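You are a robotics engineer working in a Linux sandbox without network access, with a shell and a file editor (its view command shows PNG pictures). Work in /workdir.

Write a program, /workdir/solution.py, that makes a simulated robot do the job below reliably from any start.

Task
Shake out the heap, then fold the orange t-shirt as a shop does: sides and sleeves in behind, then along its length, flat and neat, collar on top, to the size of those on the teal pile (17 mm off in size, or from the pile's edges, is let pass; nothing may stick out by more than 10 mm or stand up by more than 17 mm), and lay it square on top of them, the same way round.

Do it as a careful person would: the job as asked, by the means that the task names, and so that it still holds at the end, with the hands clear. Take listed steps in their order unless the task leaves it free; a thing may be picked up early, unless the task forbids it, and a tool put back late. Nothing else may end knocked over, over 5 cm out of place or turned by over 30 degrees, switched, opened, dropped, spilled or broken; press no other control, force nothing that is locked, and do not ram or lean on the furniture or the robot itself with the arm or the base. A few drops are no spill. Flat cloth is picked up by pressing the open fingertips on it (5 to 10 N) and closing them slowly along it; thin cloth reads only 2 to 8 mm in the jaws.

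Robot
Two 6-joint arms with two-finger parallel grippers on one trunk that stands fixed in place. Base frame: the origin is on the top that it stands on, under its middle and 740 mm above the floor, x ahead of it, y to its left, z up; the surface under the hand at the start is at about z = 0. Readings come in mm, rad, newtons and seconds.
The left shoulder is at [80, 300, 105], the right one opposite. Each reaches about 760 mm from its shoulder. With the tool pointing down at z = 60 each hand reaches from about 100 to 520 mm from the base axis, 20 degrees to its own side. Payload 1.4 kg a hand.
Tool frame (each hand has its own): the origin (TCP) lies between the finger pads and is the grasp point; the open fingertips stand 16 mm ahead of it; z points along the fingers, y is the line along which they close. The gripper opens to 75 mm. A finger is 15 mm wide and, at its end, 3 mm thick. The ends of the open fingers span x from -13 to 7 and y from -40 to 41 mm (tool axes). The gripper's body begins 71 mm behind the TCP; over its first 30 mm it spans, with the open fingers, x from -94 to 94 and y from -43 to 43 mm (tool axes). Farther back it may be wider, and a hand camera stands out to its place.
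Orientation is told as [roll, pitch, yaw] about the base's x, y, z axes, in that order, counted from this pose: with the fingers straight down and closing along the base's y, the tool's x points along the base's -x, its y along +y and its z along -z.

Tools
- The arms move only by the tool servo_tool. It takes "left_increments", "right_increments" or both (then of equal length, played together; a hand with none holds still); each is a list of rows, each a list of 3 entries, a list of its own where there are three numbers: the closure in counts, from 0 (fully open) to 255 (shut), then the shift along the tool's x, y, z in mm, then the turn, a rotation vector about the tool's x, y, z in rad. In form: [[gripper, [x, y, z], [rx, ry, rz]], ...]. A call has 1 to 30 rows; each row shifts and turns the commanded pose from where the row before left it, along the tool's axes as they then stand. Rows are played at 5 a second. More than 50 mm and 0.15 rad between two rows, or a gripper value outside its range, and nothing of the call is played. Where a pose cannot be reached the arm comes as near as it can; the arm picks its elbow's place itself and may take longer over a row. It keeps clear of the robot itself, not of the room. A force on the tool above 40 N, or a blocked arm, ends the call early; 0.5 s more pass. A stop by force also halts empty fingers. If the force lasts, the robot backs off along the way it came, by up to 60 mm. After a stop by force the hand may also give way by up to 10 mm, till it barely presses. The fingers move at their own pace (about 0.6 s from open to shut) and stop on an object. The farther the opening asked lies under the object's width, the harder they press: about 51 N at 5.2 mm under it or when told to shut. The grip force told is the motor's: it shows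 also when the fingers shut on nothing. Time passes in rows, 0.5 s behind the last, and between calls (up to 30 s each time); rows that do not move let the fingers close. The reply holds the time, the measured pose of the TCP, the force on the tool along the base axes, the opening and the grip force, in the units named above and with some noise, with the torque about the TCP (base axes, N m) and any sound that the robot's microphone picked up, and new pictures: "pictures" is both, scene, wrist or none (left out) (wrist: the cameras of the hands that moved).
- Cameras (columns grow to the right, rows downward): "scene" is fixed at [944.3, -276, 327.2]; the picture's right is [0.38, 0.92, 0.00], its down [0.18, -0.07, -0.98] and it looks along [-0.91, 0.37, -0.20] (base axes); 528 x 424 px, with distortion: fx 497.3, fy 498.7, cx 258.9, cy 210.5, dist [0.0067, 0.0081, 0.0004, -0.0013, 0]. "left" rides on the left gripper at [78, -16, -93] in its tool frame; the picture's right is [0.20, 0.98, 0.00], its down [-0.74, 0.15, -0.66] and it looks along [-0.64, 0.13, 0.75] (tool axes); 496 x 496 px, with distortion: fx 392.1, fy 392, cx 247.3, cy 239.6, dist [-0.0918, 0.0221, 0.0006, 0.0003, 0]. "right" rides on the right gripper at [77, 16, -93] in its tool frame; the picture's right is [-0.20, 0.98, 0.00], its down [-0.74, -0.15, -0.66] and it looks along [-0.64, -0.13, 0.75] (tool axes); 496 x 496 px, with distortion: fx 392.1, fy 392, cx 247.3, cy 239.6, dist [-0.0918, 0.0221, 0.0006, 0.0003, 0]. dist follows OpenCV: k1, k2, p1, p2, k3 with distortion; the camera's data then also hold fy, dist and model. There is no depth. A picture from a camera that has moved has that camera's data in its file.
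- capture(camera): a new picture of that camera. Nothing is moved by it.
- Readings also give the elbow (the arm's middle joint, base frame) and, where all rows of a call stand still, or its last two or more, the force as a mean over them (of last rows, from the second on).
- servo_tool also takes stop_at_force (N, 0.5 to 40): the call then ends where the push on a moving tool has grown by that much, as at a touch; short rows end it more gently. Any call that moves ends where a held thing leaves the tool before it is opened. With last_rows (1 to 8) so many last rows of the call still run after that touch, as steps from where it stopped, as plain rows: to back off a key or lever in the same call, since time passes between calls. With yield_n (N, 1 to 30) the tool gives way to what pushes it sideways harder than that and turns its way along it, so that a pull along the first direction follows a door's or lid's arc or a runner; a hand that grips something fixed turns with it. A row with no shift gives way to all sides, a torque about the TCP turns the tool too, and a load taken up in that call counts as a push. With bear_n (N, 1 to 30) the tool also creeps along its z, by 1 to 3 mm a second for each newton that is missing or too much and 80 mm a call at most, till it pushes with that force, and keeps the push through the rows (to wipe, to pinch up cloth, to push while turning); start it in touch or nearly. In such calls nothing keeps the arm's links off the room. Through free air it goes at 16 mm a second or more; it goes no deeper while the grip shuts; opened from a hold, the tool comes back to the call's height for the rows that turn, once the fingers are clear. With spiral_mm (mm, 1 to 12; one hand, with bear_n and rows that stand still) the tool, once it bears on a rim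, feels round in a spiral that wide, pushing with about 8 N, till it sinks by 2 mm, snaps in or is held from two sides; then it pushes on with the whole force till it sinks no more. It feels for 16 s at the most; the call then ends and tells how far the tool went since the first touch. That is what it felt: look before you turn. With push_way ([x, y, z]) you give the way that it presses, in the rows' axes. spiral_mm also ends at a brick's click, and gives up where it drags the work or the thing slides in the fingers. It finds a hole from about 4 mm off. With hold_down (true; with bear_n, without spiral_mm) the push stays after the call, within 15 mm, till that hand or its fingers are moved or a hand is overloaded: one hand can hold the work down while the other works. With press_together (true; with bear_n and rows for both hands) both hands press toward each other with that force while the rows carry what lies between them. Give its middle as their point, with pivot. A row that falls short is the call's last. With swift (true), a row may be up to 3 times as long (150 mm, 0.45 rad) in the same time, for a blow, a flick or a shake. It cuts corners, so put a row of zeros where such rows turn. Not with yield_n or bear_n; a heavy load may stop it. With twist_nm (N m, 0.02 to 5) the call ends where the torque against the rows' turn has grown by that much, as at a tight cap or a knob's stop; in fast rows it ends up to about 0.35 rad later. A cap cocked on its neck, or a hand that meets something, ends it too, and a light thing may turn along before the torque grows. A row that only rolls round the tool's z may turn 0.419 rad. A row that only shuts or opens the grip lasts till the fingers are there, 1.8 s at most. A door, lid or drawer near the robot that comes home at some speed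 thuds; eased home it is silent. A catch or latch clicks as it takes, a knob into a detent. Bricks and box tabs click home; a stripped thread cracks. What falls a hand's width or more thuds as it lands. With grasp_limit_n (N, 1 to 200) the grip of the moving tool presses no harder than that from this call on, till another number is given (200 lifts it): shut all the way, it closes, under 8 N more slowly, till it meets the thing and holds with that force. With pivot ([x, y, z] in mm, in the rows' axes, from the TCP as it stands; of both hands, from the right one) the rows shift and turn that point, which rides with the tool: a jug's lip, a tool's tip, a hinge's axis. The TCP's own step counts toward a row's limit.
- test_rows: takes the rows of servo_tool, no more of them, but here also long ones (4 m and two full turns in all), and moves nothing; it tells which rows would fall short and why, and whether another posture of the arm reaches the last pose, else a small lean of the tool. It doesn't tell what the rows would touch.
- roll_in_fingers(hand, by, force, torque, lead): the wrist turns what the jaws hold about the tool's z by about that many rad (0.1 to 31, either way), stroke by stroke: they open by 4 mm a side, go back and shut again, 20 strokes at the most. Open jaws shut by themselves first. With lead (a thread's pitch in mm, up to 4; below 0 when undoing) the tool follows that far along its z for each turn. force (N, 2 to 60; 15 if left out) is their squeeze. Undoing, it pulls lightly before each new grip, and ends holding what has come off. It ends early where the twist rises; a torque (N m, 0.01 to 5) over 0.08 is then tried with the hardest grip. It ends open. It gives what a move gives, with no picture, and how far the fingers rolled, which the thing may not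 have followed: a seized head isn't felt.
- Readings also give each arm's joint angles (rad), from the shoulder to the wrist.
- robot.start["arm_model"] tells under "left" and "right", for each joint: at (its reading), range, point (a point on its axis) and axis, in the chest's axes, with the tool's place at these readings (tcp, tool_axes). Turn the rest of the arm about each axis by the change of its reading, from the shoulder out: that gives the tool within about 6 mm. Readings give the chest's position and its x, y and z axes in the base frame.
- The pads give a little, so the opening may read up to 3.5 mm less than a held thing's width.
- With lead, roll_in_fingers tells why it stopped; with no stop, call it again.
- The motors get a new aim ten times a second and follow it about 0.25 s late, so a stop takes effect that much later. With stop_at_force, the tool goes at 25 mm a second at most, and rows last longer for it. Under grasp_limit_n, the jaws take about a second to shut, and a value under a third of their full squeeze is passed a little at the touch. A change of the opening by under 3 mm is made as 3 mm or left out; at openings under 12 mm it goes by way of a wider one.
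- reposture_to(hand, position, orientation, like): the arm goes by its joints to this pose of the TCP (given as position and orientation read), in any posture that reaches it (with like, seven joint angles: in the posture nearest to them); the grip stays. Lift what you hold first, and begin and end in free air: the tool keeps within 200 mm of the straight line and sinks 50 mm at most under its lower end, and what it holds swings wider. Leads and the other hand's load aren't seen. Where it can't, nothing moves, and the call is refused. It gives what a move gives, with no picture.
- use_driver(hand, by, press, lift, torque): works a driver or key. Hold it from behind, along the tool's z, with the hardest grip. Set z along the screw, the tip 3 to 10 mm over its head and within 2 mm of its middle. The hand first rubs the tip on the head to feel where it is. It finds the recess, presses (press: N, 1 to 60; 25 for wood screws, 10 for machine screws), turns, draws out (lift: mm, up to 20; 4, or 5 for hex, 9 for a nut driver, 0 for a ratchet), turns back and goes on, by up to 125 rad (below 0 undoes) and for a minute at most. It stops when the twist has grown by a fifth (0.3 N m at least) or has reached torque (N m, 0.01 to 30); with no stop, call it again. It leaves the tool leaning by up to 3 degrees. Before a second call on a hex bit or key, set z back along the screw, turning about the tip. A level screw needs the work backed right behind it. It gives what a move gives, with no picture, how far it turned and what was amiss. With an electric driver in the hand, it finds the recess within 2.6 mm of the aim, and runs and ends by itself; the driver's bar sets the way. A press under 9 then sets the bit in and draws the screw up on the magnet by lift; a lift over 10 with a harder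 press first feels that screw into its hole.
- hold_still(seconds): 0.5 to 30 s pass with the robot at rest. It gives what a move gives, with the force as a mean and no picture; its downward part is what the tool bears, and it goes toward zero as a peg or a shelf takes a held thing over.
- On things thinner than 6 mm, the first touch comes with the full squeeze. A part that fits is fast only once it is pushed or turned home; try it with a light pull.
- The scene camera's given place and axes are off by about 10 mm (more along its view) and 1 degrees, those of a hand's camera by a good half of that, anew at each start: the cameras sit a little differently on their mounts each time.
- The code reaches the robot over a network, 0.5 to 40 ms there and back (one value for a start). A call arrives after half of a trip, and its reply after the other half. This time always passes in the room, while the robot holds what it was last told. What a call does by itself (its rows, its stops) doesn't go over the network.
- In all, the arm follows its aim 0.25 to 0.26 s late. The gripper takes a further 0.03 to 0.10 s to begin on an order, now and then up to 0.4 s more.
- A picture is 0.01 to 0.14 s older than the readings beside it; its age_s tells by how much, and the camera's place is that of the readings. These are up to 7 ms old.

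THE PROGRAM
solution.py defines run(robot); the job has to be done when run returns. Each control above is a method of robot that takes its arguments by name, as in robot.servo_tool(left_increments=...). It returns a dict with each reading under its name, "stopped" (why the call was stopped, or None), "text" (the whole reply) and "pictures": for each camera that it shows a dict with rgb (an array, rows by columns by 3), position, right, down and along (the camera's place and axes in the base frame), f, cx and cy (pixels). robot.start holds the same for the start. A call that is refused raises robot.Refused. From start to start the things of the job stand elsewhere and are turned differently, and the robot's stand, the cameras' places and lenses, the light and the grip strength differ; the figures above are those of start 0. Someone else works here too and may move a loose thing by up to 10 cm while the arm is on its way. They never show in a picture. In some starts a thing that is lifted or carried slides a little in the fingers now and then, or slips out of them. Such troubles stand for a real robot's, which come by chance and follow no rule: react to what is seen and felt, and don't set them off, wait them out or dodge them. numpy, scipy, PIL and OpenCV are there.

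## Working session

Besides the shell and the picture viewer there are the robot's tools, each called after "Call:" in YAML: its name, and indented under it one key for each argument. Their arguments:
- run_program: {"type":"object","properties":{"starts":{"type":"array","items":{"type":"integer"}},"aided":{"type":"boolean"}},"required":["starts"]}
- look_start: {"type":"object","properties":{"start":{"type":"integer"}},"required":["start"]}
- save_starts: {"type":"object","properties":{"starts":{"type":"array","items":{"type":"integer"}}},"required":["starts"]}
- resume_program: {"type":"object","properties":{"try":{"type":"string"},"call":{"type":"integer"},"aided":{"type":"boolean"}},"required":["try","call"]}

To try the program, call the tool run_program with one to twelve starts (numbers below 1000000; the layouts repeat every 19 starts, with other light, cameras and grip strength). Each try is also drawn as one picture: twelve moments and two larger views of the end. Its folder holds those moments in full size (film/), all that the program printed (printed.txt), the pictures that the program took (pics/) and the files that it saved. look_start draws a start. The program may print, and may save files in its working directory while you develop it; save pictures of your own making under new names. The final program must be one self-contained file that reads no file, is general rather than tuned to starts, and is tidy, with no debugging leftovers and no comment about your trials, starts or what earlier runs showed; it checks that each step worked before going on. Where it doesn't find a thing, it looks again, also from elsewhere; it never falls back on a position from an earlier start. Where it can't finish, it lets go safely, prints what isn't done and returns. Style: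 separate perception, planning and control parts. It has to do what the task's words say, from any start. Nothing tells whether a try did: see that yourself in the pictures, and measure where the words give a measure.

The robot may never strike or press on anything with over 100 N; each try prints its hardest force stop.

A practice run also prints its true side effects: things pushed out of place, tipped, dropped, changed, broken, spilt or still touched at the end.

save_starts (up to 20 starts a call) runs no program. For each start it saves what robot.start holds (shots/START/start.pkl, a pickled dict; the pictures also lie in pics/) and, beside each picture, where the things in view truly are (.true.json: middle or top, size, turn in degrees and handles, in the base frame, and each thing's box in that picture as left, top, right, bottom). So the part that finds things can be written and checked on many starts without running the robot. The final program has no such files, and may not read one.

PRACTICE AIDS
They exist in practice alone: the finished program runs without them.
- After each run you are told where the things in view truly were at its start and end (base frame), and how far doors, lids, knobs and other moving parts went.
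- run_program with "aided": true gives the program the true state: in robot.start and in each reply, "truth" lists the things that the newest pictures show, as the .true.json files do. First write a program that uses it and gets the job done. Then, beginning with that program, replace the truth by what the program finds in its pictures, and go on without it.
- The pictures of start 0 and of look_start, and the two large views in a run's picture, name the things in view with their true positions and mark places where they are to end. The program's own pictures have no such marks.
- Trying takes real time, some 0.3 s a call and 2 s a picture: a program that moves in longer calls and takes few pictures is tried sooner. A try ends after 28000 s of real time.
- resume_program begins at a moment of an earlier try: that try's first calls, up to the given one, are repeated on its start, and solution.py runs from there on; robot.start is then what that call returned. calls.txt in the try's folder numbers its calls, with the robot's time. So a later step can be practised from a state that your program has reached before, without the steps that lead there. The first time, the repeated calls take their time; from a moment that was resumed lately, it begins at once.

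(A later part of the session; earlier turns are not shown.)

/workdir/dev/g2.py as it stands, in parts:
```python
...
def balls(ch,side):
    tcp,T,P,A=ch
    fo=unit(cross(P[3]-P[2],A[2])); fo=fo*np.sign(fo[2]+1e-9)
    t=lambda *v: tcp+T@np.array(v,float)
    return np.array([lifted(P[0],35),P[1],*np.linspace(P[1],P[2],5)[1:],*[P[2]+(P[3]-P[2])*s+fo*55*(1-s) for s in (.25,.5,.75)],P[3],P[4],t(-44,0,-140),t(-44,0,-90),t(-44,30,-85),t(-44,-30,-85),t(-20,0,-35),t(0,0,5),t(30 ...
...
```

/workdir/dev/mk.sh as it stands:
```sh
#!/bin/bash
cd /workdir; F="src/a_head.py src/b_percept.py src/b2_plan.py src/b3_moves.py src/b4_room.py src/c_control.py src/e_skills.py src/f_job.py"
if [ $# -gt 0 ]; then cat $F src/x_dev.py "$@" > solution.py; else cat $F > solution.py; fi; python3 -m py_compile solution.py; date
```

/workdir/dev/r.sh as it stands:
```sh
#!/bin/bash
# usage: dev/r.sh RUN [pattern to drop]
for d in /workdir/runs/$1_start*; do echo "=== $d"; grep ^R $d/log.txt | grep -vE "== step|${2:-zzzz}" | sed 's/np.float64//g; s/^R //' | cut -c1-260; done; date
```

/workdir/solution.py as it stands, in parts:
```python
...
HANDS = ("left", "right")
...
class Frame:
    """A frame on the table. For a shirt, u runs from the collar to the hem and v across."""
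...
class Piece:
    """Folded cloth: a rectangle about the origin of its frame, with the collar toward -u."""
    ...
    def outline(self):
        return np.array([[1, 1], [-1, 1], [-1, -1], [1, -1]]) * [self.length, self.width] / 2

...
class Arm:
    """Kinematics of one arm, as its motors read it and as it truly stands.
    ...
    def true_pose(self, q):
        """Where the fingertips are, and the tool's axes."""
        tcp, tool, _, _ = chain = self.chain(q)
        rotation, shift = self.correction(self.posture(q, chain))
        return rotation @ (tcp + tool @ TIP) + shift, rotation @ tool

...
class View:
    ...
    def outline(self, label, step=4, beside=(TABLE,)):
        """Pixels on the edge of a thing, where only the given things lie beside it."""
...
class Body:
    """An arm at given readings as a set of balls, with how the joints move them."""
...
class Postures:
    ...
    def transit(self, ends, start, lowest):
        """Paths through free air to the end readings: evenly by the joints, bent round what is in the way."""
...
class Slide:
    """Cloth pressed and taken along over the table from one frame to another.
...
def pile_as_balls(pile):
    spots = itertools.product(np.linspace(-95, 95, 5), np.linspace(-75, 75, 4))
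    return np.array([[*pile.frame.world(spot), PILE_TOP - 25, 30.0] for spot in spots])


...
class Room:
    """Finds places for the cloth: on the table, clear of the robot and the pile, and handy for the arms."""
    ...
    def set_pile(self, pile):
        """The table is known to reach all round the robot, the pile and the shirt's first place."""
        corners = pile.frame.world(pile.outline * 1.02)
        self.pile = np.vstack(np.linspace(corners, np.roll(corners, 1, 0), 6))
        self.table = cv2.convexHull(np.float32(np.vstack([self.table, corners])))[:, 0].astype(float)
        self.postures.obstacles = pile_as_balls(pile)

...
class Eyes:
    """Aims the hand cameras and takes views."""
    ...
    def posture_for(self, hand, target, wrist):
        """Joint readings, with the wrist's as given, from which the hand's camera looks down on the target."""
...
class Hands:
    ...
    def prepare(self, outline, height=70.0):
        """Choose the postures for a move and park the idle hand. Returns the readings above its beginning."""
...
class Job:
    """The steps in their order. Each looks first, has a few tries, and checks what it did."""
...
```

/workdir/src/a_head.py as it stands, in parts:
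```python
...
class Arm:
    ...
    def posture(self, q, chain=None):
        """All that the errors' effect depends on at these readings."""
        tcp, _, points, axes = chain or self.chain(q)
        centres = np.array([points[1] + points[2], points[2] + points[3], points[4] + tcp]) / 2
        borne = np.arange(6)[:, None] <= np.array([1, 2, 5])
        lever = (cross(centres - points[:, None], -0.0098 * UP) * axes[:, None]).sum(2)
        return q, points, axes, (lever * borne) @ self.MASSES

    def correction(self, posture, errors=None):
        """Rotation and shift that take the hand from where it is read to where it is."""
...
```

```bash
cd /workdir && cat dev/w.py dev/fin.py; python3 dev/w.py 054
```

```text
import sys,glob
from PIL import Image,ImageDraw
# per run: last packet, laid, final
runs=[d for a in sys.argv[1:] for d in sorted(glob.glob(f'/workdir/runs/{a}*'))]
w,h=210,232; n=3; W=Image.new('RGB',(n*(3*w+10),h*((len(runs)+n-1)//n)))
for r,d in enumerate(runs):
    for k,p in enumerate(('packet','laid','final')):
        f=sorted(glob.glob(d+f'/v*_{p}.png'))[-1:]
        if f:
            im=Image.open(f[0]).convert('RGB').crop((45,40,295,320)).resize((w,h),Image.LANCZOS)
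            ImageDraw.Draw(im).text((3,3),d.split('start')[-1]+' '+p,fill=(255,255,0)); W.paste(im,((r%n)*(3*w+10)+k*w,r//n*h))
W.save('/workdir/tmp.png')
import sys,glob,re,numpy as np
# edges relative to the true top box (229 x 189): + = beyond the pile's edge
for d in [d for a in sys.argv[1:] for d in sorted(glob.glob(f'/workdir/runs/{a}*'))]:
    L=open(d+'/log.txt').read().replace('np.float64','')
    pl=re.findall(r'R pile \d+ \S+ \S+ \[\(\[(\S+), (\S+)\], (\S+)\)',L); pc=[float(x) for x in pl[-1]] if pl else [0,0,0]
    sc=re.findall(r'R   scoop \d+ \w+ (\[.*?\]) (.*)',L); toes=[round(float(x),1) for x in re.findall(r'\((\S+?)\)',sc[-1][1])] if sc else None
    pk=re.findall(r'R packet \d+ \S+ (\S+)',L)
    out=[]
    for tag in('LAID','FINAL'):
        for m in re.findall(r'R '+tag+r' box u (\S+) (\S+) v (\S+) (\S+) rect \[.*?\] \[.*?\] (\S+) ',L):
            u0,u1,v0,v1,a=map(float,m); e=np.array([-(u0-pc[0])-114.5,u1-pc[0]-114.5,-(v0-pc[1])-94.5,v1-pc[1]-94.5])
            out.append('%s [%3.0f %3.0f %3.0f %3.0f] c(%3.0f %3.0f) a%4.1f'%(tag[0],*e,(e[1]-e[0])/2,(e[3]-e[2])/2,-a))
    tops=re.findall(r'(?:laid|final) own .* top (\S+)',L); h=re.findall(r'R   height \d+ \d+ \[.*?(\S+)\s*\]',L)
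    print(d.split('/')[-1][4:].replace('start',''),pk[-1:] ,toes,' '.join(s[0] for s in sc),'|',' | '.join(out),'top',tops,h, re.findall('TROUBLE (.*)',L))
```

View /workdir/tmp.png

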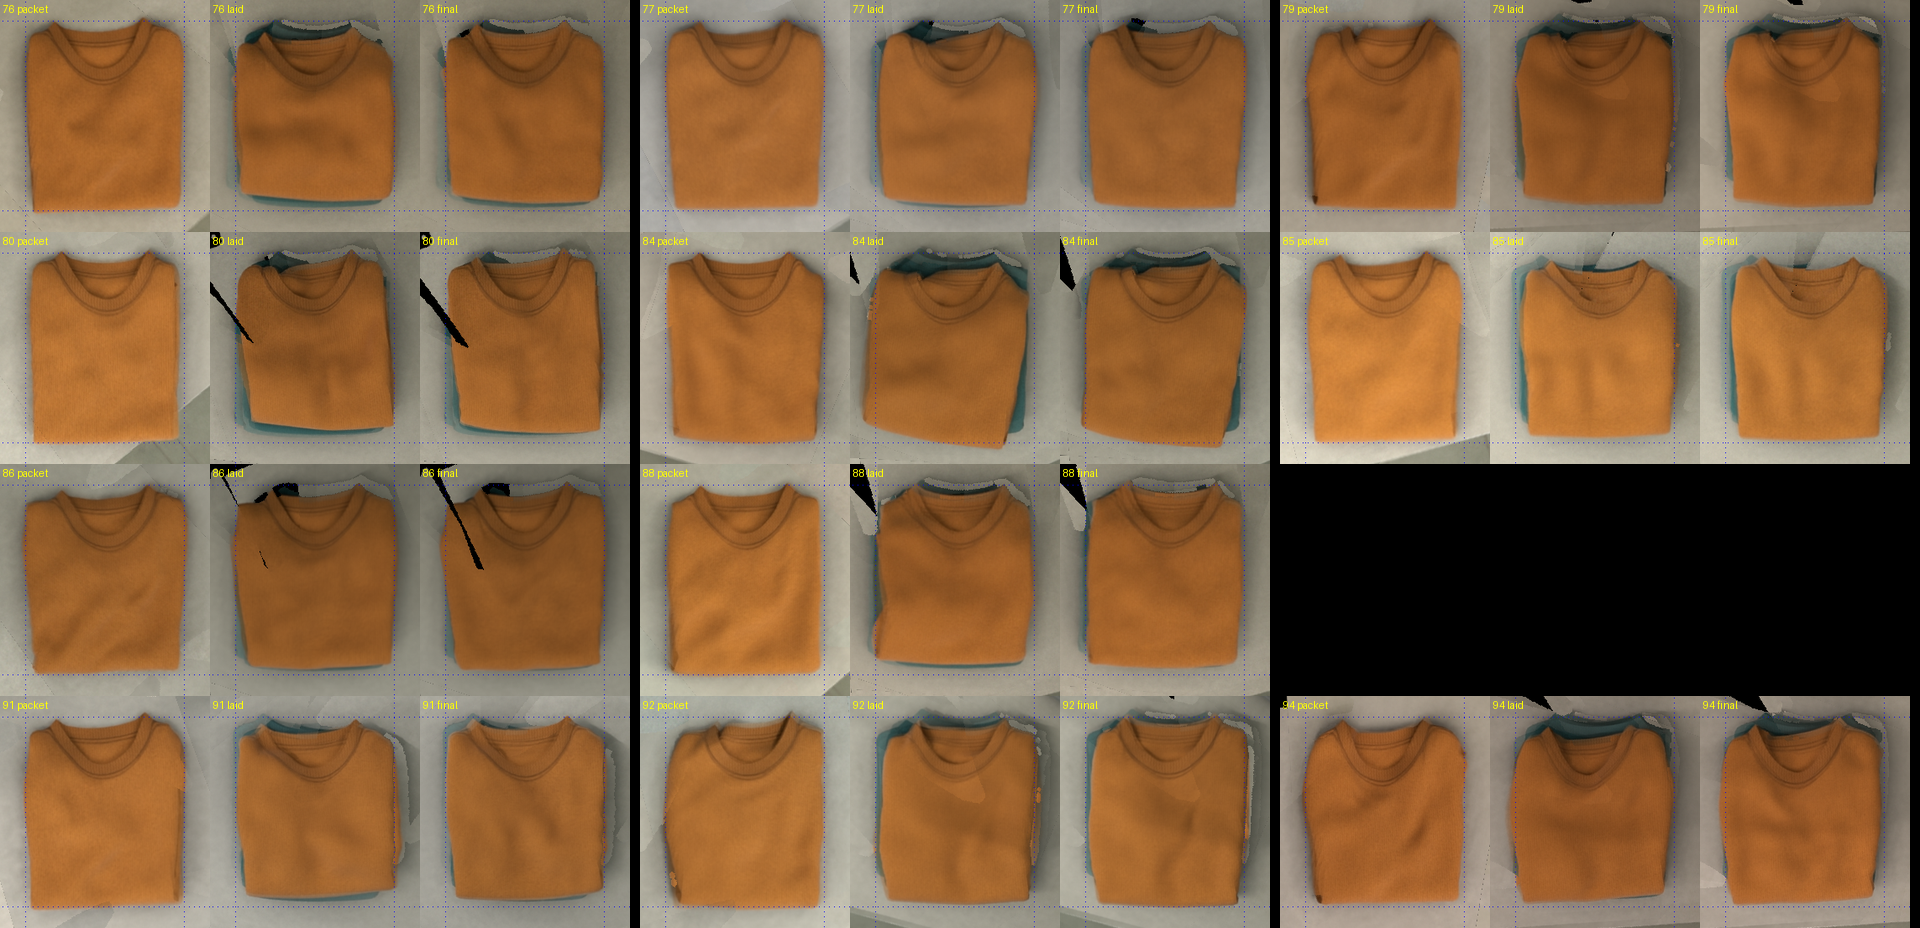

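```bash
cd /workdir && dev/r.sh 054_start84 | cut -c1-260; grep -n "R slide\|R shirt\|plan" runs/054_start90/log.txt runs/053_start90/log.txt | cut -c1-250
```

```text
=== /workdir/runs/054_start84_start*
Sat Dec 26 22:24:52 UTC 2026
runs/054_start90/log.txt:24:R shirt 18 (132,-166,0.05) [] 
runs/054_start90/log.txt:26:R slide 18 (349,-157,0.05) -> (329,-77,-0.05) {'left': ([177.0, 126.0], 1.6), 'right': ([-142.0, 126.0], 1.6)}
runs/054_start90/log.txt:27:R   plan ['slide', 'slide_to'] 8 ['right']
runs/054_start90/log.txt:51:R shirt 37 (107,-63,-0.14) [] 
runs/054_start90/log.txt:53:R slide 37 (322,-93,-0.14) -> (322,-11,0.06) {'left': ([177.0, 126.0], 1.6), 'right': ([-142.0, 126.0], 1.6)}
runs/054_start90/log.txt:54:R   plan ['slide', 'slide_to'] 7 ['right']
runs/053_start90/log.txt:80:R shirt 66 (132,-167,0.05) [] 
runs/053_start90/log.txt:82:R slide 66 (349,-157,0.05) -> (329,-78,-0.05) {'left': ([177.0, 126.0], 1.6), 'right': ([-142.0, 126.0], 1.6)}
runs/053_start90/log.txt:83:R   plan ['slide', 'slide_to'] 8 ['right']
runs/053_start90/log.txt:105:R shirt 82 (119,-71,-0.06) [] 
runs/053_start90/log.txt:109:R   plan ['fold_side', 'run'] 18 ['right']
runs/053_start90/log.txt:130:R   plan ['fold_side', 'run'] 4 []
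runs/053_start90/log.txt:160:R shirt 131 (110,-75,-0.06) [-1, 1] [(-83, 86), (-82, 86), (-84, 86), (-84, 82), (-87, 84), (-85, 86), (-81, 86)]
runs/053_start90/log.txt:163:R slide 131 (324,-88,-0.06) -> (324,-63,-0.06) {'left': ([-142.0, 0.0], 1.6), 'right': ([178.0, 0.0], 1.6)}
runs/053_start90/log.txt:164:R   plan ['slide', 'slide_to'] 2 ['left']
runs/053_start90/log.txt:182:R shirt 142 (109,-65,-0.05) [-1, 1] [(-82, 86), (-82, 86), (-82, 86), (-82, 82), (-88, 84), (-88, 88), (-82, 88)]
runs/053_start90/log.txt:185:R   plan ['fold_in_half', 'run'] 38 []grep: /workdir/runs/054_start84_start*/log.txt: No such file or directory
```

```bash
cd /workdir && sed -n '/== step 5/,$p' runs/054_start84/log.txt | grep -v "look_from\|look_at" | cut -c1-260
```

```text
R == step 5 turning it the same way round as the pile at call 95 t 222 real 757
R slide 95 (448,-28,2.90) -> (418,-28,0.14) {'left': ([0.0, 0.0], np.float64(1.8))}
R   plan ['slide', 'slide_to'] 6 ['left']
  [96] travel<begin<slide           t=254.1 real=938 l aim[448.1 -28.2  78. ] off[2.1 2.  7.7] z[ 36  -3 -93] F[ 0.4 -1.2  0.1] e=0.51 w=74.6 
  [97] move<descend<slide           t=255.4 real=941 l aim[448.1 -28.2  33. ] off[1.7 0.9 1.2] z[ 28  -1 -96] F[-1.8  0.5 -0.7] e=0.54 w=74.6 
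  [98] move<slide<slide_to          t=256.1 real=946 l aim[446.9 -28.8  16. ] off[2.3 1.3 7.1] z[ 26  -2 -97] F[ 0.7 -0.3  0.3] e=0.55 w=74.6 
  [100] move<slide<slide_to          t=264.5 real=1042 l aim[397.8 -20.6 -25.1] off[ 20.5 -10.3  33.7] z[ 18   6 -98] F[-1.2  0.2 10.4] e=1.15 w=74.5 
  [101] follow<rise<slide            t=265.9 real=1053 l aim[418.4 -30.9  83.7] off[ 1.1 -0.9 -9.2] z[ 25  13 -96] F[ 1.8 -2.6  1.2] e=0.89 w=74.6 
   match (425,-30,0.28) 0.94 0.89
R packet 109 (424,-32,0.29) 224x176
R   packet own [[-72, -60, 5], [-69, 68, 5], [-37, -55, 18], [-26, 48, 13]] corners [[109, -82], [105, 84], [-91, 89], [-99, -88]] neck [-105.   -2.] top 36.0 open 0.27
R == step 6 laying it on the pile at call 109 t 285 real 1075
R pile 117 (392,450,-0.40) 229x188 [([-3.0, -2.0], -1.0), ([-9.0, -10.0], -3.0)]
   match (425,-30,0.29) 0.94 0.89
R packet 125 (424,-32,0.29) 224x178
R   packet own [[-72, -60, 5], [-69, 68, 5], [-37, -55, 18], [-26, 48, 13]] corners [[108, -83], [105, 83], [-91, 90], [-99, -87]] neck [-105.   -2.] top 36.0 open 0.27
R   plan ['lay_on_pile', 'run'] 35 []
  [126] travel<begin<lay_on_pile     t=315.4 real=1111 l aim[359.9  48.3  96.6] off[ 3.6 -2.   0.2] z[ 84 -44 -32] F[ 0.6 -0.6 -0.7] e=2.76 w=54.6 
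  [126] travel<begin<lay_on_pile     t=315.4 real=1111 r aim[ 444.3 -122.    96.5] off[-0.9 -1.3  1.4] z[-14  93 -33] F[ 0.5 -0.3 -0.9] e=1.13 w=54.6 
  [127] move<descend<scoop           t=316.8 real=1118 l aim[359.9  48.3  36.6] off[ 2.2 -1.4  1.2] z[ 84 -44 -32] F[0.2 1.3 1.2] e=2.83 w=54.6 
  [127] move<descend<scoop           t=316.8 real=1118 r aim[ 444.3 -122.1   36.6] off[ 0.5 -1.4  6. ] z[-18  93 -32] F[-1.4  0.4  0.1] e=1.09 w=54.6 
  [128] move<scoop<lay_on_pile       t=320.4 real=1153 l aim[404.5  26.7  12.3] off[ 9.6 -7.3 16.8] z[ 85 -43 -32] F[ 2.7 -1.1  0.7] e=2.60 w=54.4 
  [128] move<scoop<lay_on_pile       t=320.4 real=1153 r aim[432.2 -85.   18.9] off[2.4 1.8 8.3] z[-26  90 -34] F[-3.1  1.3  2.5] e=1.08 w=54.4 
  [129] move<scoop<lay_on_pile       t=322.6 real=1185 l aim[393.8  33.4 -15.8] off[12.5 -9.5 25.7] z[ 86 -27 -43] F[ 0.4 -0.1  2.9] e=2.56 w=8.2 
  [129] move<scoop<lay_on_pile       t=322.6 real=1185 r aim[434.4 -94.3  -8.5] off[-1.9  7.2 18.2] z[-13  89 -44] F[1.8 0.4 3.3] e=1.45 w=8.6 
  [130] move<glide<scoop             t=324.2 real=1213 l aim[401.7  26.8  23.1] off[-0.9 -3.1  1.2] z[ 85 -40 -35] F[ 0.3 -0.6  1. ] e=2.64 w=7.9 
  [130] move<glide<scoop             t=324.2 real=1213 r aim[435.1 -91.1  23.1] off[-0.6  2.6  2.9] z[-21  91 -36] F[0.5 0.3 0.1] e=1.22 w=8.6 
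R   scoop 130 True [7.9, 8.6] {'left': np.float64(0.8000000000000002), 'right': np.float64(1.1102230246251565e-16)}
  [131] move<glide<lay_on_pile       t=326.3 real=1253 l aim[409.    6.6  65. ] off[-0.9  3.5 -8.5] z[ 86 -21 -46] F[ 0.4  0.6 -1.8] e=2.36 w=7.7 
  [131] move<glide<lay_on_pile       t=326.3 real=1253 r aim[429.6 -72.8  65. ] off[ 0.9  0.7 -2. ] z[ -9  73 -68] F[ 2.4 -0.6 -0.1] e=1.35 w=8.5 
  [132] move<glide<lay_on_pile       t=328.3 real=1284 l aim[409.    6.6 140. ] off[ -0.8   1.9 -10.4] z[ 86 -21 -46] F[-0.4  0.1 -1.2] e=2.20 w=7.7 
  [132] move<glide<lay_on_pile       t=328.3 real=1284 r aim[429.6 -72.8 140. ] off[-1.4 -0.1 -3.7] z[-10  72 -68] F[ 0.   0.6 -0.4] e=1.11 w=8.5 
  [133] move<glide<lay_on_pile       t=333.4 real=1361 l aim[409.6 479.6 140. ] off[-0.8 -3.   2.3] z[ 58 -61 -54] F[-0.5 -2.4 -1.6] e=1.23 w=7.6 
  [133] move<glide<lay_on_pile       t=333.4 real=1361 r aim[374.2 405.4 140. ] off[-0.6 -4.4 -5.1] z[ 49  83 -28] F[-1.8 -2.8 -0.2] e=0.58 w=8.4 
  [134] move<glide<lay_on_pile       t=335.2 real=1388 l aim[409.6 479.6 102. ] off[-0.8 -1.   1.9] z[ 55 -65 -52] F[-1.1 -2.9 -0.4] e=1.25 w=7.6 
  [134] move<glide<lay_on_pile       t=335.2 real=1388 r aim[374.2 405.4 102. ] off[ 0.7 -3.3 -0.4] z[ 48  81 -32] F[-2.  -4.8 -0.8] e=0.56 w=8.4 
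  [135] move<glide<lay_on_pile       t=337.1 real=1421 l aim[417.7 498.6  59. ] off[-3.9 -7.   5.7] z[ 54 -68 -49] F[-0.4 -2.3  1. ] e=1.16 w=7.6 
  [135] move<glide<lay_on_pile       t=337.1 real=1421 r aim[365.9 389.4  60.3] off[-0.1  1.  -3.6] z[ 47  79 -39] F[ 3.1  6.7 -1.1] e=0.75 w=8.4 
  [136] move<slip_out<lay_on_pile    t=340.0 real=1445 l aim[397.7 538.7 146.5] off[ 2.2 -1.9 -2.5] z[ 68 -52 -51] F[-1.5 -1.9 -1.5] e=1.14 w=25.7 
  [136] move<slip_out<lay_on_pile    t=340.0 real=1445 r aim[343.  350.4 148.4] off[  1.1  -1.2 -14.6] z[ 48  79 -37] F[-0.2 -0.2 -0.5] e=1.14 w=26.0 
R LAID box u -96.5 121.0 v -108.0 88.5 rect [  7. -13.] [190. 219.] -5.0 sides [(-91, 64), (-100, 88), (-100, 84), (-102, 82), (-102, 75), (-108, 67)] ends [(-93, 103), (-90, 116), (-80, 83)]
R   laid own [[-60, -65, 48], [-42, 56, 47], [-31, -68, 66], [-8, 32, 58]] corners [[120, 53], [-66, 88], [-96, -86], [86, -110]] neck [-93.  -7.] top 85.0 open 0.25
R == step 7 flattening it square on the pile at call 145 t 354 real 1461
  [146] travel<pat<finish            t=356.9 real=1464 l aim[397.6 387.2 112. ] off[0.1 1.5 4.4] z[   7    1 -100] F[1.7 0.8 1.1] e=1.27 w=20.3 
  [150] pat<finish<run               t=378.3 real=1586 l aim[427.  456.3 112. ] off[-0.7 -3.  -6.8] z[  9   4 -99] F[-1.  -0.3 -1.1] e=1.03 w=20.3 
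R FINAL box u -99.5 124.0 v -106.5 91.5 rect [  6. -12.] [194. 224.] -6.3 sides [(-91, 72), (-102, 91), (-100, 88), (-102, 84), (-103, 78), (-106, 69)] ends [(-96, 107), (-93, 119), (-84, 92)]
R   final own [[-61, -66, 47], [-44, 56, 47], [-32, -66, 60], [-9, 32, 55]] corners [[124, 53], [-70, 89], [-98, -85], [90, -109]] neck [-95.  -4.] top 78.0 open 0.26
R   height 158 17847 [51.  66.  73.5 78.  78. ] [[31, -105, 78], [36, -81, 78], [55, -104, 78]] true [78.0]
R   plan ['nudge', 'finish'] 0 []
  [160] travel<begin<nudge           t=397.4 real=1611 l aim[368.9 320.7 115. ] off[-0.7  0.6 -2.3] z[  9  23 -97] F[1.1 0.4 0.5] e=1.81 w=59.9 
  [161] move<nudge<finish            t=399.2 real=1613 l aim[373.2 330.8  45. ] off[ 0.4 -1.1  2.7] z[ 10  22 -97] F[-0.3 -0.9 -0.3] e=2.02 w=59.9 
  [162] move<nudge<finish            t=401.2 real=1625 l aim[384.7 359.2  43.1] off[-3.2 -3.3 -0.3] z[  9  22 -97] F[-0.3 -0.2  0.2] e=2.01 w=59.9 
R   TEAL MOVED 162 move<nudge<finish [1. 5.]
  [163] move<nudge<finish            t=402.3 real=1631 l aim[372.2 329.7  43.1] off[ 1.   0.8 -2.7] z[  9  22 -97] F[ 2.7  0.  -0.2] e=2.03 w=59.9 
  [164] follow<rise<nudge            t=403.6 real=1632 l aim[373.2 330.5 115.4] off[-3.   0.2 -7. ] z[  8  22 -97] F[-0.7  0.  -1.5] e=1.82 w=59.9 
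R   nudge 164 [ 30. -92.] 15 [0, 137]
R   plan ['nudge', 'finish'] 15 []
  [165] travel<begin<nudge           t=406.1 real=1634 l aim[539.1 423.1 115. ] off[-1.3  1.1  2.7] z[ 35  -9 -93] F[1.  0.9 2. ] e=0.57 w=59.9 
  [166] move<nudge<finish            t=408.0 real=1640 l aim[527.6 427.2  45. ] off[-0.5  1.1 -2.1] z[ 16  -5 -99] F[-4.2 -1.2 -1. ] e=0.59 w=59.9 
  [167] move<nudge<finish            t=410.0 real=1652 l aim[505.6 435.9  46.5] off[ 2.7 -2.8 -5.5] z[ 11  -5 -99] F[1.6 0.4 1. ] e=0.68 w=59.9 
  [168] move<nudge<finish            t=411.1 real=1658 l aim[535.5 423.5  46.4] off[-0.9  3.8  3.9] z[ 20  -5 -98] F[-3.   0.7 -0.9] e=0.55 w=59.9 
  [169] follow<rise<nudge            t=412.7 real=1659 l aim[536.2 427.6 125.4] off[ 1.4 -0.5 -4.5] z[ 35  -6 -93] F[-2.1 -0.8 -1.2] e=0.55 w=59.9 
R   nudge 169 [115.  33.] 9 [15, None]
  [170] travel<pat<finish            t=414.3 real=1660 l aim[442.8 490.8 112. ] off[  1.7   0.2 -10.2] z[ 14   7 -99] F[-2.6 -0.5 -2. ] e=0.88 w=19.9 
  [172] pat<finish<run               t=427.0 real=1716 l aim[419.5 374.7 112. ] off[ 0.3  1.3 -9.8] z[   5    1 -100] F[-1.   0.1 -1. ] e=1.17 w=19.9 
R FINAL box u -102.5 119.5 v -97.5 97.5 rect [ 5. -3.] [189. 224.] -4.9 sides [(-87, 81), (-91, 97), (-93, 94), (-93, 90), (-93, 84), (-97, 78)] ends [(-96, 106), (-93, 116), (-90, 116)]
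R   final own [[-60, -61, 48], [-47, 61, 47], [-31, -61, 61], [-10, 38, 56]] corners [[117, 62], [-73, 94], [-98, -83], [93, -100]] neck [-96.  -0.] top 75.0 open 0.27
R   height 180 18567 [51. 66. 72. 75. 75.] [[18, -98, 75], [34, -80, 75], [-4, -86, 74]] true [75.0]
  [181] travel<pat<finish            t=441.0 real=1734 l aim[430.4 496.1 112. ] off[ 0.1 -0.4  3. ] z[ 14   7 -99] F[ 1.8 -0.5  0.9] e=0.92 w=19.7 
  [183] pat<finish<run               t=449.7 real=1773 l aim[400.2 382.9 112. ] off[  0.8   1.4 -11.6] z[ 10   2 -99] F[-0.1  0.5 -1.1] e=1.36 w=19.7 
R FINAL box u -102.5 121.0 v -97.5 97.5 rect [ 6. -1.] [190. 224.] -3.6 sides [(-87, 81), (-91, 97), (-93, 94), (-93, 91), (-93, 84), (-97, 78)] ends [(-96, 106), (-93, 116), (-90, 116)]
R   final own [[-60, -61, 48], [-47, 61, 47], [-32, -60, 61], [-10, 38, 56]] corners [[117, 62], [-73, 94], [-97, -82], [93, -100]] neck [-96.  -0.] top 73.0 open 0.27
R   height 191 18798 [51.  66.  70.5 73.5 73.5] [[49, -102, 74], [58, -80, 74], [-4, -92, 72]] true [73.0]
  [192] travel<park<finish           t=463.7 real=1789 l aim[283.  415.  202.7] off[-0.9  0.   0.6] z[ 29  14 -95] F[1.8 1.3 0.7] e=1.60 w=74.9 
```

```bash
cd /workdir && sed -n 24,50p runs/054_start90/log.txt | cut -c1-200; sed -n 36,46p runs/054_start90/calls.txt | cut -c1-300; ls runs/054_start90 runs/054_start90/film
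```

```text
R shirt 18 (132,-166,0.05) [] 
R   shirt own [[434, 168, 2], [434, -166, 2], [87, -252, 3], [87, 254, 3]] corners [[434, -166], [434, 168], [87, 254], [87, -252]] neck [-1.  2.] top 8.0 open 1.0
R slide 18 (349,-157,0.05) -> (329,-77,-0.05) {'left': ([177.0, 126.0], 1.6), 'right': ([-142.0, 126.0], 1.6)}
R   plan ['slide', 'slide_to'] 8 ['right']
  [19] travel<begin<slide           t=56.4 real=120 l aim[520.  -22.6  73. ] off[1.3 0.4 2. ] z[ 47   1 -88] F[-1.   1.7 -0.5] e=0.53 w=74.9 
  [19] travel<begin<slide           t=56.4 real=120 r aim[201.7 -37.2  73. ] off[0.3 0.9 0.7] z[   1    0 -100] F[ 0.1  1.7 -0.1] e=1.93 w=74.9 
  [20] move<descend<slide           t=57.8 real=121 l aim[520.  -22.6  28. ] off[ 1.3 -1.2  6. ] z[ 41   1 -91] F[-2.6  1.1 -0.9] e=0.53 w=74.9 
  [20] move<descend<slide           t=57.8 real=121 r aim[201.8 -37.2  28. ] off[1.  1.3 5.4] z[   0    1 -100] F[-0.9  0.3 -0.3] e=2.06 w=74.9 
  [21] move<slide<slide_to          t=58.5 real=122 l aim[519.1 -21.7  11. ] off[-0.1 -0.9  2.4] z[ 37   1 -93] F[ 1.3 -1.4  0.5] e=0.55 w=74.9 
  [21] move<slide<slide_to          t=58.5 real=122 r aim[201.1 -38.   11. ] off[0.7 0.3 5.4] z[   0    0 -100] F[-0.6  0.3  0. ] e=2.11 w=74.9 
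  [22] move<slide<slide_to          t=61.3 real=141 l aim[501.6  47.  -20.1] off[ 10.4 -24.3  22.4] z[ 18  -6 -98] F[-0.9 -0.2 -0.6] e=0.55 w=74.9 
  [22] move<slide<slide_to          t=61.3 real=141 r aim[187.6  43.9 -11.8] off[ 7.2  2.7 13.9] z[   0   -3 -100] F[-1.2 -2.   6.3] e=1.73 w=74.9 
  [23] follow<rise<slide            t=62.6 real=150 l aim[512.1  22.8  77.3] off[ 1.1 -0.8 -3.8] z[ 34   0 -94] F[ 2.2 -1.4  0. ] e=0.52 w=74.9 
  [23] follow<rise<slide            t=62.6 real=150 r aim[194.8  46.6  77.1] off[-0.7  0.5 -4.9] z[ 15  -6 -99] F[-0.1  0.5 -0.4] e=1.55 w=74.9 
  [24] travel<park<look_at          t=65.0 real=153 l aim[281.  403.2 194.3] off[ 2.7 -0.2  5.4] z[ 20  12 -97] F[0.2 0.3 1.1] e=1.57 w=74.9 
  [26] travel<look_from<look_at     t=72.4 real=161 r aim[ 379.5 -170.5  279.3] off[ 0.9 -0.1 -4.1] z[ 31  34 -89] F[-0.9 -0.5  0.1] e=1.36 w=74.9 
  [27] look_from<look_at<look_over  t=73.1 real=162 r aim[ 379.5 -170.5  279.3] off[ 0.9 -0.1 -4.1] z[ 31  34 -89] F[ 0.1  0.5 -0.3] e=1.36 w=74.9 
  [28] travel<look_from<look_at     t=74.7 real=164 r aim[164.1 -18.3 279.9] off[5.1 7.  0.8] z[ -1  48 -88] F[-0.3  0.1  0.3] e=1.48 w=74.9 
  [29] look_from<look_at<look_over  t=75.4 real=165 r aim[164.1 -18.3 279.9] off[5.1 7.  0.8] z[ -1  48 -88] F[-0.2  0.3  1.2] e=1.48 w=74.9 
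  [30] travel<park<look_at          t=77.8 real=167 r aim[ 279.8 -408.9  196.9] off[ 0.4 -0.2  3.7] z[ 23 -14 -96] F[0.4 1.  1. ] e=1.58 w=74.9 
  [31] travel<look_from<look_at     t=80.2 real=170 l aim[ 171.5 -115.2  278.5] off[-0.4  2.   0.8] z[-12 -46 -88] F[-1.1  0.8 -0.2] e=0.97 w=74.9 
  [32] look_from<look_at<look_over  t=80.9 real=171 l aim[ 171.5 -115.2  278.5] off[-0.4  2.   0.8] z[-12 -46 -88] F[-0.7  0.2 -1.1] e=0.97 w=74.9 
  [33] travel<look_from<look_at     t=82.3 real=172 l aim[393.6  27.9 278.2] off[3.  2.5 3.2] z[ 16 -45 -88] F[-1.9  0.2 -1.2] e=0.95 w=74.9 
  [34] look_from<look_at<look_over  t=83.0 real=174 l aim[393.6  27.9 278.2] off[2.6 2.7 4. ] z[ 16 -45 -88] F[ 0.2  0.5 -1.7] e=0.95 w=74.9 
   match (108,-69,-0.12) 0.96 0.93
  [36] travel<look_from<look_at     t=91.1 real=181 l aim[ 175.9 -161.9  302.5] off[1.9 1.9 1.7] z[ 37 -44 -82] F[0.1 0.4 1.1] e=0.66 w=74.9 
  [37] look_from<look_at<fill_in    t=91.8 real=183 l aim[ 175.9 -161.9  302.5] off[1.9 1.9 1.7] z[ 37 -44 -82] F[-0.6 -0.5  0. ] e=0.66 w=74.9 
36 91.1 s servo_tool
37 91.8 s servo_tool
38 108.9 s servo_tool
39 109.6 s reposture_to
40 110.3 s servo_tool
41 111.0 s reposture_to
42 112.0 s servo_tool
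43 112.7 s reposture_to
44 113.7 s servo_tool
45 114.4 s reposture_to
46 115.5 s servo_tool
runs/054_start90:
calls.txt
film
film.png
log.txt
pics
pile.pkl
printed.txt
solution.py
state1.pkl
v018_shirt.png
v037_shirt.png
v_pile.png

runs/054_start90/film:
00_0s.png
01_6s.png
02_14s.png
03_19s.png
04_56s.png
05_63s.png
06_78s.png
07_83s.png
08_90s.png
09_109s.png
10_116s.png
11_120s.png
```

```bash
cd /workdir && dev/mk.sh; ls runs/054_start90/pics | tail -8; cat runs/054_start90/pics/$(ls runs/054_start90/pics | grep json | grep -v true| tail -1); cat > dev/t2.py <<'EOF'
import pickle,glob,sys,time
exec(open('/workdir/solution.py').read())
np.set_printoptions(precision=2,suppress=True,linewidth=200)
class R: pass
def load(d,k):
    s=pickle.load(open(f'/workdir/runs/{d}/state{k}.pkl','rb')); r=R(); r.start=s['start']
    job=Job(r); dr=job.driver
    for h in HANDS: dr.arms[h].errors=s['errors'][h]
    job.pile,job.packet=(v and Piece(Frame(v[0],v[1]),v[2],v[3]) for v in (s['pile'],s['packet']))
    dr.postures.obstacles=pile_as_balls(job.pile); job.shirt=Frame(*s['shirt']); job.toes=s['toes']
    job.room=Room(dr.arms,job.shirt); job.room.table=s['table']; job.room.set_pile(job.pile)
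    return job
if __name__=='__main__':
    job=load('054_start90',1); dr=job.driver; P=dr.postures
    sl=Slide(Frame(np.array([322.,-93]),-0.14),Frame(np.array([322.,-11]),0.06),{'left':(np.array([177.,126]),np.pi/2),'right':(np.array([-142.,126]),np.pi/2)},3.)
    dr.aim={h:Arm.PARK for h in HANDS}
    ends=job.hands.prepare(sl.outline()); print(ends)
    best=None
    for x in range(60,400,20):
        for y in range(-400,0,20):
            q=job.eyes.posture_for('left',np.array([x,y],float),Eyes.WRISTS[1]); e=np.linalg.norm(dr.arms['left'].true_pose(q)[0]-[175.9,-161.9,302.5])
            if best is None or e<best[0]: best=e,q,x,y
    print(best)
    for start in ({'left':best[1],'right':Arm.PARK},{h:Arm.PARK for h in HANDS}):
        routes,miss=P.transit(ends,start,73.); print(miss)
        for a,b in zip(routes['left'],routes['right']):
            L,Rr=Body(dr.arms['left'],a),Body(dr.arms['right'],b)
            gap=(np.linalg.norm(L.balls[:,None]-Rr.balls,axis=2)-Body.RADII[:,None]-Body.RADII).min()
            print(a,b,L.tip.round(),Rr.tip.round(),round(gap))
EOF
python3 dev/t2.py
```

```text
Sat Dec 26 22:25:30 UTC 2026
035_right.json
035_right.png
039_left.json
039_left.png
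041_left.json
041_left.png
046_left.json
046_left.png
{"position": [198.2, -108.6, 428.1], "right": [-0.114, -0.8605, 0.4967], "down": [-0.928, 0.2708, 0.256], "along": [-0.3547, -0.4317, -0.8293], "f": 392.1, "cx": 247.3, "cy": 239.6, "fy": 392.0, "dist": [-0.0918, 0.0221, 0.0006, 0.0003, 0], "model": "radial", "age_s": 0.041}{'left': array([0.6 , 0.96, 0.55, 1.22, 1.7 , 0.48]), 'right': array([ 1.41,  0.36,  1.58,  1.16,  1.73, -1.55])}
(np.float64(1.2923522550135356), array([ 1.58,  0.46,  0.67,  1.44,  1.93, -1.9 ]), 160, -340)
1.9403684403448513
[ 1.48  0.51  0.66  1.41  1.91 -1.66] [-0.26 -0.1   1.6   1.38  1.59 -0.15] [ 220. -157.  282.] [ 305. -380.  187.] 63
[ 1.38  0.56  0.65  1.39  1.88 -1.42] [-0.08 -0.05  1.6   1.35  1.6  -0.31] [ 261. -146.  259.] [ 328. -344.  178.] 74
[ 1.28  0.61  0.64  1.37  1.86 -1.19] [ 0.11  0.    1.59  1.33  1.62 -0.46] [ 300. -132.  236.] [ 345. -302.  167.] 64
[ 1.18  0.63  0.63  1.36  1.83 -0.95] [ 0.26  0.06  1.59  1.3   1.63 -0.62] [ 333. -110.  223.] [ 357. -263.  156.] 38
[ 1.03  0.61  0.65  1.41  1.8  -0.71] [ 0.3   0.09  1.62  1.28  1.47 -0.89] [372. -51. 214.] [ 359. -230.  135.] 38
[ 0.89  0.62  0.66  1.43  1.77 -0.48] [ 0.37  0.13  1.61  1.25  1.48 -1.02] [400. -11. 199.] [ 369. -208.  129.] 38
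[ 0.71  0.72  0.66  1.41  1.72 -0.19] [ 0.52  0.15  1.62  1.23  1.49 -1.15] [448.  34. 152.] [ 360. -163.  119.] 38
[0.66 0.8  0.62 1.34 1.72 0.03] [ 0.82  0.21  1.61  1.21  1.57 -1.28] [471.  25. 125.] [329. -83. 105.] 38
[0.6  0.86 0.6  1.28 1.69 0.26] [ 1.06  0.23  1.62  1.19  1.63 -1.41] [499.  28. 105.] [283. -25. 101.] 38
[0.6  0.96 0.55 1.22 1.7  0.48] [ 1.41  0.36  1.58  1.16  1.73 -1.55] [515.   7.  73.] [199.  52.  73.] 38
0.0
[-0.32 -0.01  1.47  1.38  1.59  0.06] [-0.22 -0.09  1.6   1.37  1.59 -0.19] [332. 388. 196.] [ 311. -371.  185.] 370
[-0.19  0.13  1.34  1.35  1.6   0.12] [ 0.01 -0.02  1.59  1.34  1.61 -0.39] [382. 362. 192.] [ 337. -324.  172.] 370
[-0.06  0.26  1.21  1.33  1.62  0.18] [ 0.25  0.04  1.59  1.31  1.63 -0.58] [429. 324. 184.] [ 354. -267.  159.] 370
[0.08 0.4  1.07 1.31 1.64 0.24] [ 0.48  0.1   1.59  1.28  1.65 -0.77] [469. 275. 170.] [ 358. -203.  145.] 323
[0.21 0.54 0.94 1.29 1.65 0.3 ] [ 0.71  0.17  1.59  1.25  1.67 -0.97] [499. 216. 152.] [ 346. -133.  129.] 204
[0.34 0.68 0.81 1.26 1.67 0.36] [ 0.94  0.23  1.58  1.22  1.69 -1.16] [518. 150. 129.] [316. -64. 112.] 118
[0.47 0.82 0.68 1.24 1.69 0.42] [ 1.18  0.3   1.58  1.19  1.71 -1.35] [524.  79. 103.] [266.  -1.  93.] 39
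[0.6  0.96 0.55 1.22 1.7  0.48] [ 1.41  0.36  1.58  1.16  1.73 -1.55] [515.   7.  73.] [199.  52.  73.] 38
```

```bash
cd /workdir && cat > dev/t3.py <<'EOF'
exec(open('/workdir/dev/t2.py').read().split("if __name__")[0])
job=load('054_start90',1); dr=job.driver; P=dr.postures
for h in HANDS: print(h, dr.arms[h].errors.round(3))
def tb(h,q):
    arm=dr.arms[h]; b=Body(arm,q); R,s=arm.correction(arm.posture(q)); return b.balls, b.balls@R.T+s
def show(a,b):
    for k in (0,1):
        L,Rr=tb('left',a)[k],tb('right',b)[k]
        D=np.linalg.norm(L[:,None]-Rr,axis=2)-Body.RADII[:,None]-Body.RADII
        o=np.argsort(D.ravel())[:4]
        print(k,[(np.unravel_index(i,D.shape)[0].item(),np.unravel_index(i,D.shape)[1].item(),round(D.ravel()[i])) for i in o])
    print(dr.arms['left'].true_pose(a)[0],dr.arms['right'].true_pose(b)[0]); print(np.c_[np.arange(21),tb('left',a)[0],tb('right',b)[0],Body.RADII].round()[7:])
a=np.array([0.6,0.85,0.61,1.28,1.69,0.24]); b=np.array([1.04,0.21,1.6,1.199,1.635,-1.429])
show(a,b)
EOF
python3 dev/t3.py; grep -h "R FAIL" runs/0[345]*/log.txt | grep -c "other arm"; grep -H "R FAIL" runs/0[345]*/log.txt | cut -c1-220 | tail -40
```

```text
left [ 0.01  0.01 -0.01  0.07  0.03 -0.04  0.98 -2.63 -6.75 -0.   -0.01 -0.01 16.61 -2.04  0.12 -0.01 -0.01 -0.    0.01  0.01  0.  ]
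right [ 0.02  0.01 -0.    0.02  0.04 -0.03  3.72 -3.67  4.16 -0.01 -0.01 -0.01  7.17  0.58  1.78  0.   -0.02  0.    0.01  0.01  0.  ]
0 [(7, 12, 46), (9, 12, 47), (8, 12, 52), (7, 16, 70)]
1 [(7, 12, 47), (8, 12, 61), (9, 12, 62), (7, 13, 86)]
[496.15  29.2  106.24] [291.38 -28.   111.84]
[[   7.  240.  177.  279.   98. -235.  363.   62.]
 [   8.  278.  151.  340.  130. -181.  404.   40.]
 [   9.  330.  115.  348.  162. -127.  391.   40.]
 [  10.  383.   79.  357.  194.  -72.  377.   40.]
 [  11.  436.   43.  366.  226.  -18.  363.   45.]
 [  12.  490.    6.  313.  251.   24.  295.   45.]
 [  13.  470.   23.  274.  234.   -7.  264.   45.]
 [  14.  489.   17.  228.  240.   -3.  214.   45.]
 [  15.  512.   33.  230.  215.  -10.  206.   35.]
 [  16.  498.   -9.  230.  242.   24.  212.   35.]
 [  17.  490.   18.  168.  265.  -14.  161.   22.]
 [  18.  418.   42.  216.  295.  -51.  238.   15.]
 [  19.  383.   55.  181.  335.  -80.  223.   30.]
 [  20.  488.   19.  123.  286.  -23.  122.   12.]]
5
runs/031_start14/log.txt:R FAIL 61 move<nip<fold_in_half stopped in row 3 (left hand): the force on the tool passed its limit at 40 N (the readings are from after the stop); the commanded pose is now the measured one []
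runs/031_start14/log.txt:R FAIL 68 move<descend<nip stopped in row 4 (left hand): the force on the tool passed its limit at 40 N (the readings are from after the stop); the commanded pose is now the measured one []
runs/031_start14/log.txt:R FAIL 70 move<nip<fold_in_half stopped in row 3 (left hand): the force on the tool passed its limit at 40 N (the readings are from after the stop); the commanded pose is now the measured one []
runs/031_start14/log.txt:R FAIL 79 move<nip<fold_in_half stopped in row 1 (left hand): the force on the tool passed its limit at 40 N (the readings are from after the stop); the commanded pose is now the measured one []
runs/031_start17/log.txt:R FAIL 61 travel<side_views<run stopped in row 12 (right hand): the arm was blocked (forearm on something outside); the commanded pose is now the measured one []
runs/032_start14/log.txt:R FAIL 14 move<slide<slide_to stopped in row 1 (left hand): the arm was blocked; the commanded pose is now the measured one []
runs/032_start14/log.txt:R FAIL 30 move<slide<slide_to stopped in row 2 (left hand): the force on the tool passed its limit at 40 N (the readings are from after the stop); the commanded pose is now the measured one ["lef
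runs/032_start14/log.txt:R FAIL 45 move<slide<slide_to stopped in row 1 (left hand): the arm was blocked; the commanded pose is now the measured one []
runs/032_start14/log.txt:R FAIL 46 move<slide<slide_to stopped in row 8 (left hand): the force on the tool passed its limit at 40 N (the readings are from after the stop); the commanded pose is now the measured one []
runs/032_start14/log.txt:R FAIL 133 move<slip_out<fold_in_half stopped in row 11 (left hand): the arm was blocked; the commanded pose is now the measured one []
runs/032_start16/log.txt:R FAIL 92 move<slip_out<lay_on_pile None ["left hand out of reach, approached as far as the arm can: row 8 (row 8: the arm would meet the robot's body; short by 7.0 mm and 0.035 rad)"]
runs/033_start18/log.txt:R FAIL 132 move<slip_out<lay_on_pile None ["left hand out of reach, approached as far as the arm can: row 4 (row 4: the arm would meet the robot's body; short by 7.0 mm and 0.035 rad)"]
runs/039_start10/log.txt:R FAIL 96 travel<park<look_at stopped in row 7 (right hand): the arm was blocked; the commanded pose is now the measured one []
runs/039_start16/log.txt:R FAIL 150 move<slip_out<lay_on_pile None ["left hand out of reach, approached as far as the arm can: row 11 (row 11: the arm would meet the robot's body; short by 6.0 mm and 0.017 rad)"]
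runs/046_start22/log.txt:R FAIL 277 move<slip_out<lay_on_pile None ["left hand out of reach, approached as far as the arm can: row 11 (row 11: the arm would meet the robot's body; short by 28.0 mm and 0.087 rad)"]
runs/046_start37/log.txt:R FAIL 114 move<descend<slide None ['left hand out of reach, approached as far as the arm can: row 1 (row 1: the arm would meet the other arm; short by 20.0 mm and 0.07 rad)']
runs/046_start49/log.txt:R FAIL 146 move<descend<nip None ["right hand out of reach, approached as far as the arm can: row 3 (row 3: the arm would meet the robot's body; short by 4.0 mm and 0.035 rad)"]
runs/046_start49/log.txt:R FAIL 147 move<slip_out<fold_in_half None ["right hand out of reach, approached as far as the arm can: row 1 (row 1: the arm would meet the robot's body; short by 6.0 mm and 0.07 rad)"]
runs/046_start49/log.txt:R FAIL 160 move<descend<nip None ["right hand out of reach, approached as far as the arm can: row 3 (row 3: the arm would meet the robot's body; short by 8.0 mm and 0.052 rad)"]
runs/046_start49/log.txt:R FAIL 161 move<slip_out<fold_in_half None ["right hand out of reach, approached as far as the arm can: row 6 (row 6: the arm would meet the robot's body; short by 3.0 mm and 0.052 rad)"]
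runs/046_start49/log.txt:R FAIL 174 move<descend<nip None ["right hand out of reach, approached as far as the arm can: row 3 (row 3: the arm would meet the robot's body; short by 5.0 mm and 0.035 rad)"]
runs/046_start49/log.txt:R FAIL 175 move<slip_out<fold_in_half None ["right hand out of reach, approached as far as the arm can: row 1 (row 1: the arm would meet the robot's body; short by 4.0 mm and 0.035 rad)"]
runs/046_start54/log.txt:R FAIL 232 move<slip_out<lay_on_pile None ["left hand out of reach, approached as far as the arm can: row 9 (row 9: the arm would meet the robot's body; short by 5.0 mm and 0.035 rad)"]
runs/049_start22/log.txt:R FAIL 179 move<slip_out<lay_on_pile None ["left hand out of reach, approached as far as the arm can: row 12 (row 12: the arm would meet the robot's body; short by 15.0 mm and 0.087 rad)"]
runs/049_start22/log.txt:R FAIL 181 travel<park<look_at None ["left hand out of reach, approached as far as the arm can: row 1 (row 1: the arm would meet the robot's body; short by 46.0 mm and 0.262 rad)"]
runs/049_start48/log.txt:R FAIL 95 travel<park<look_at stopped in row 6 (right hand): the arm was blocked; the commanded pose is now the measured one []
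runs/052_start62/log.txt:R FAIL 174 move<scoop<lay_on_pile stopped in row 12 (left hand): the force on the tool passed its limit at 40 N (the readings are from after the stop); the commanded pose is now the measured one 
runs/052_start67/log.txt:R FAIL 146 travel<park<look_at stopped in row 7 (right hand): the arm was blocked; the commanded pose is now the measured one []
runs/054_start79/log.txt:R FAIL 177 travel<park<look_at None ["left hand out of reach, approached as far as the arm can: row 1 (row 1: the arm would meet the robot's body; short by 26.0 mm and 0.244 rad)"]
runs/054_start90/log.txt:R FAIL 38 travel<begin<slide None ['left hand out of reach, approached as far as the arm can: row 19 (row 19: the arm would meet the other arm; short by 21.0 mm and 0.105 rad)', 'right hand out o
runs/054_start90/log.txt:R FAIL 40 travel<begin<slide None ['left hand out of reach, approached as far as the arm can: row 1 (row 1: the arm would meet the other arm; short by 47.0 mm and 0.192 rad)']
runs/054_start90/log.txt:R FAIL 42 travel<begin<slide stopped in row 3 (right hand): the arm was blocked (forearm on the other arm); the commanded pose is now the measured one []
runs/054_start90/log.txt:R FAIL 44 travel<begin<slide None ['left hand out of reach, approached as far as the arm can: row 1 (row 1: the arm would meet the other arm; short by 25.0 mm and 0.087 rad)']
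```

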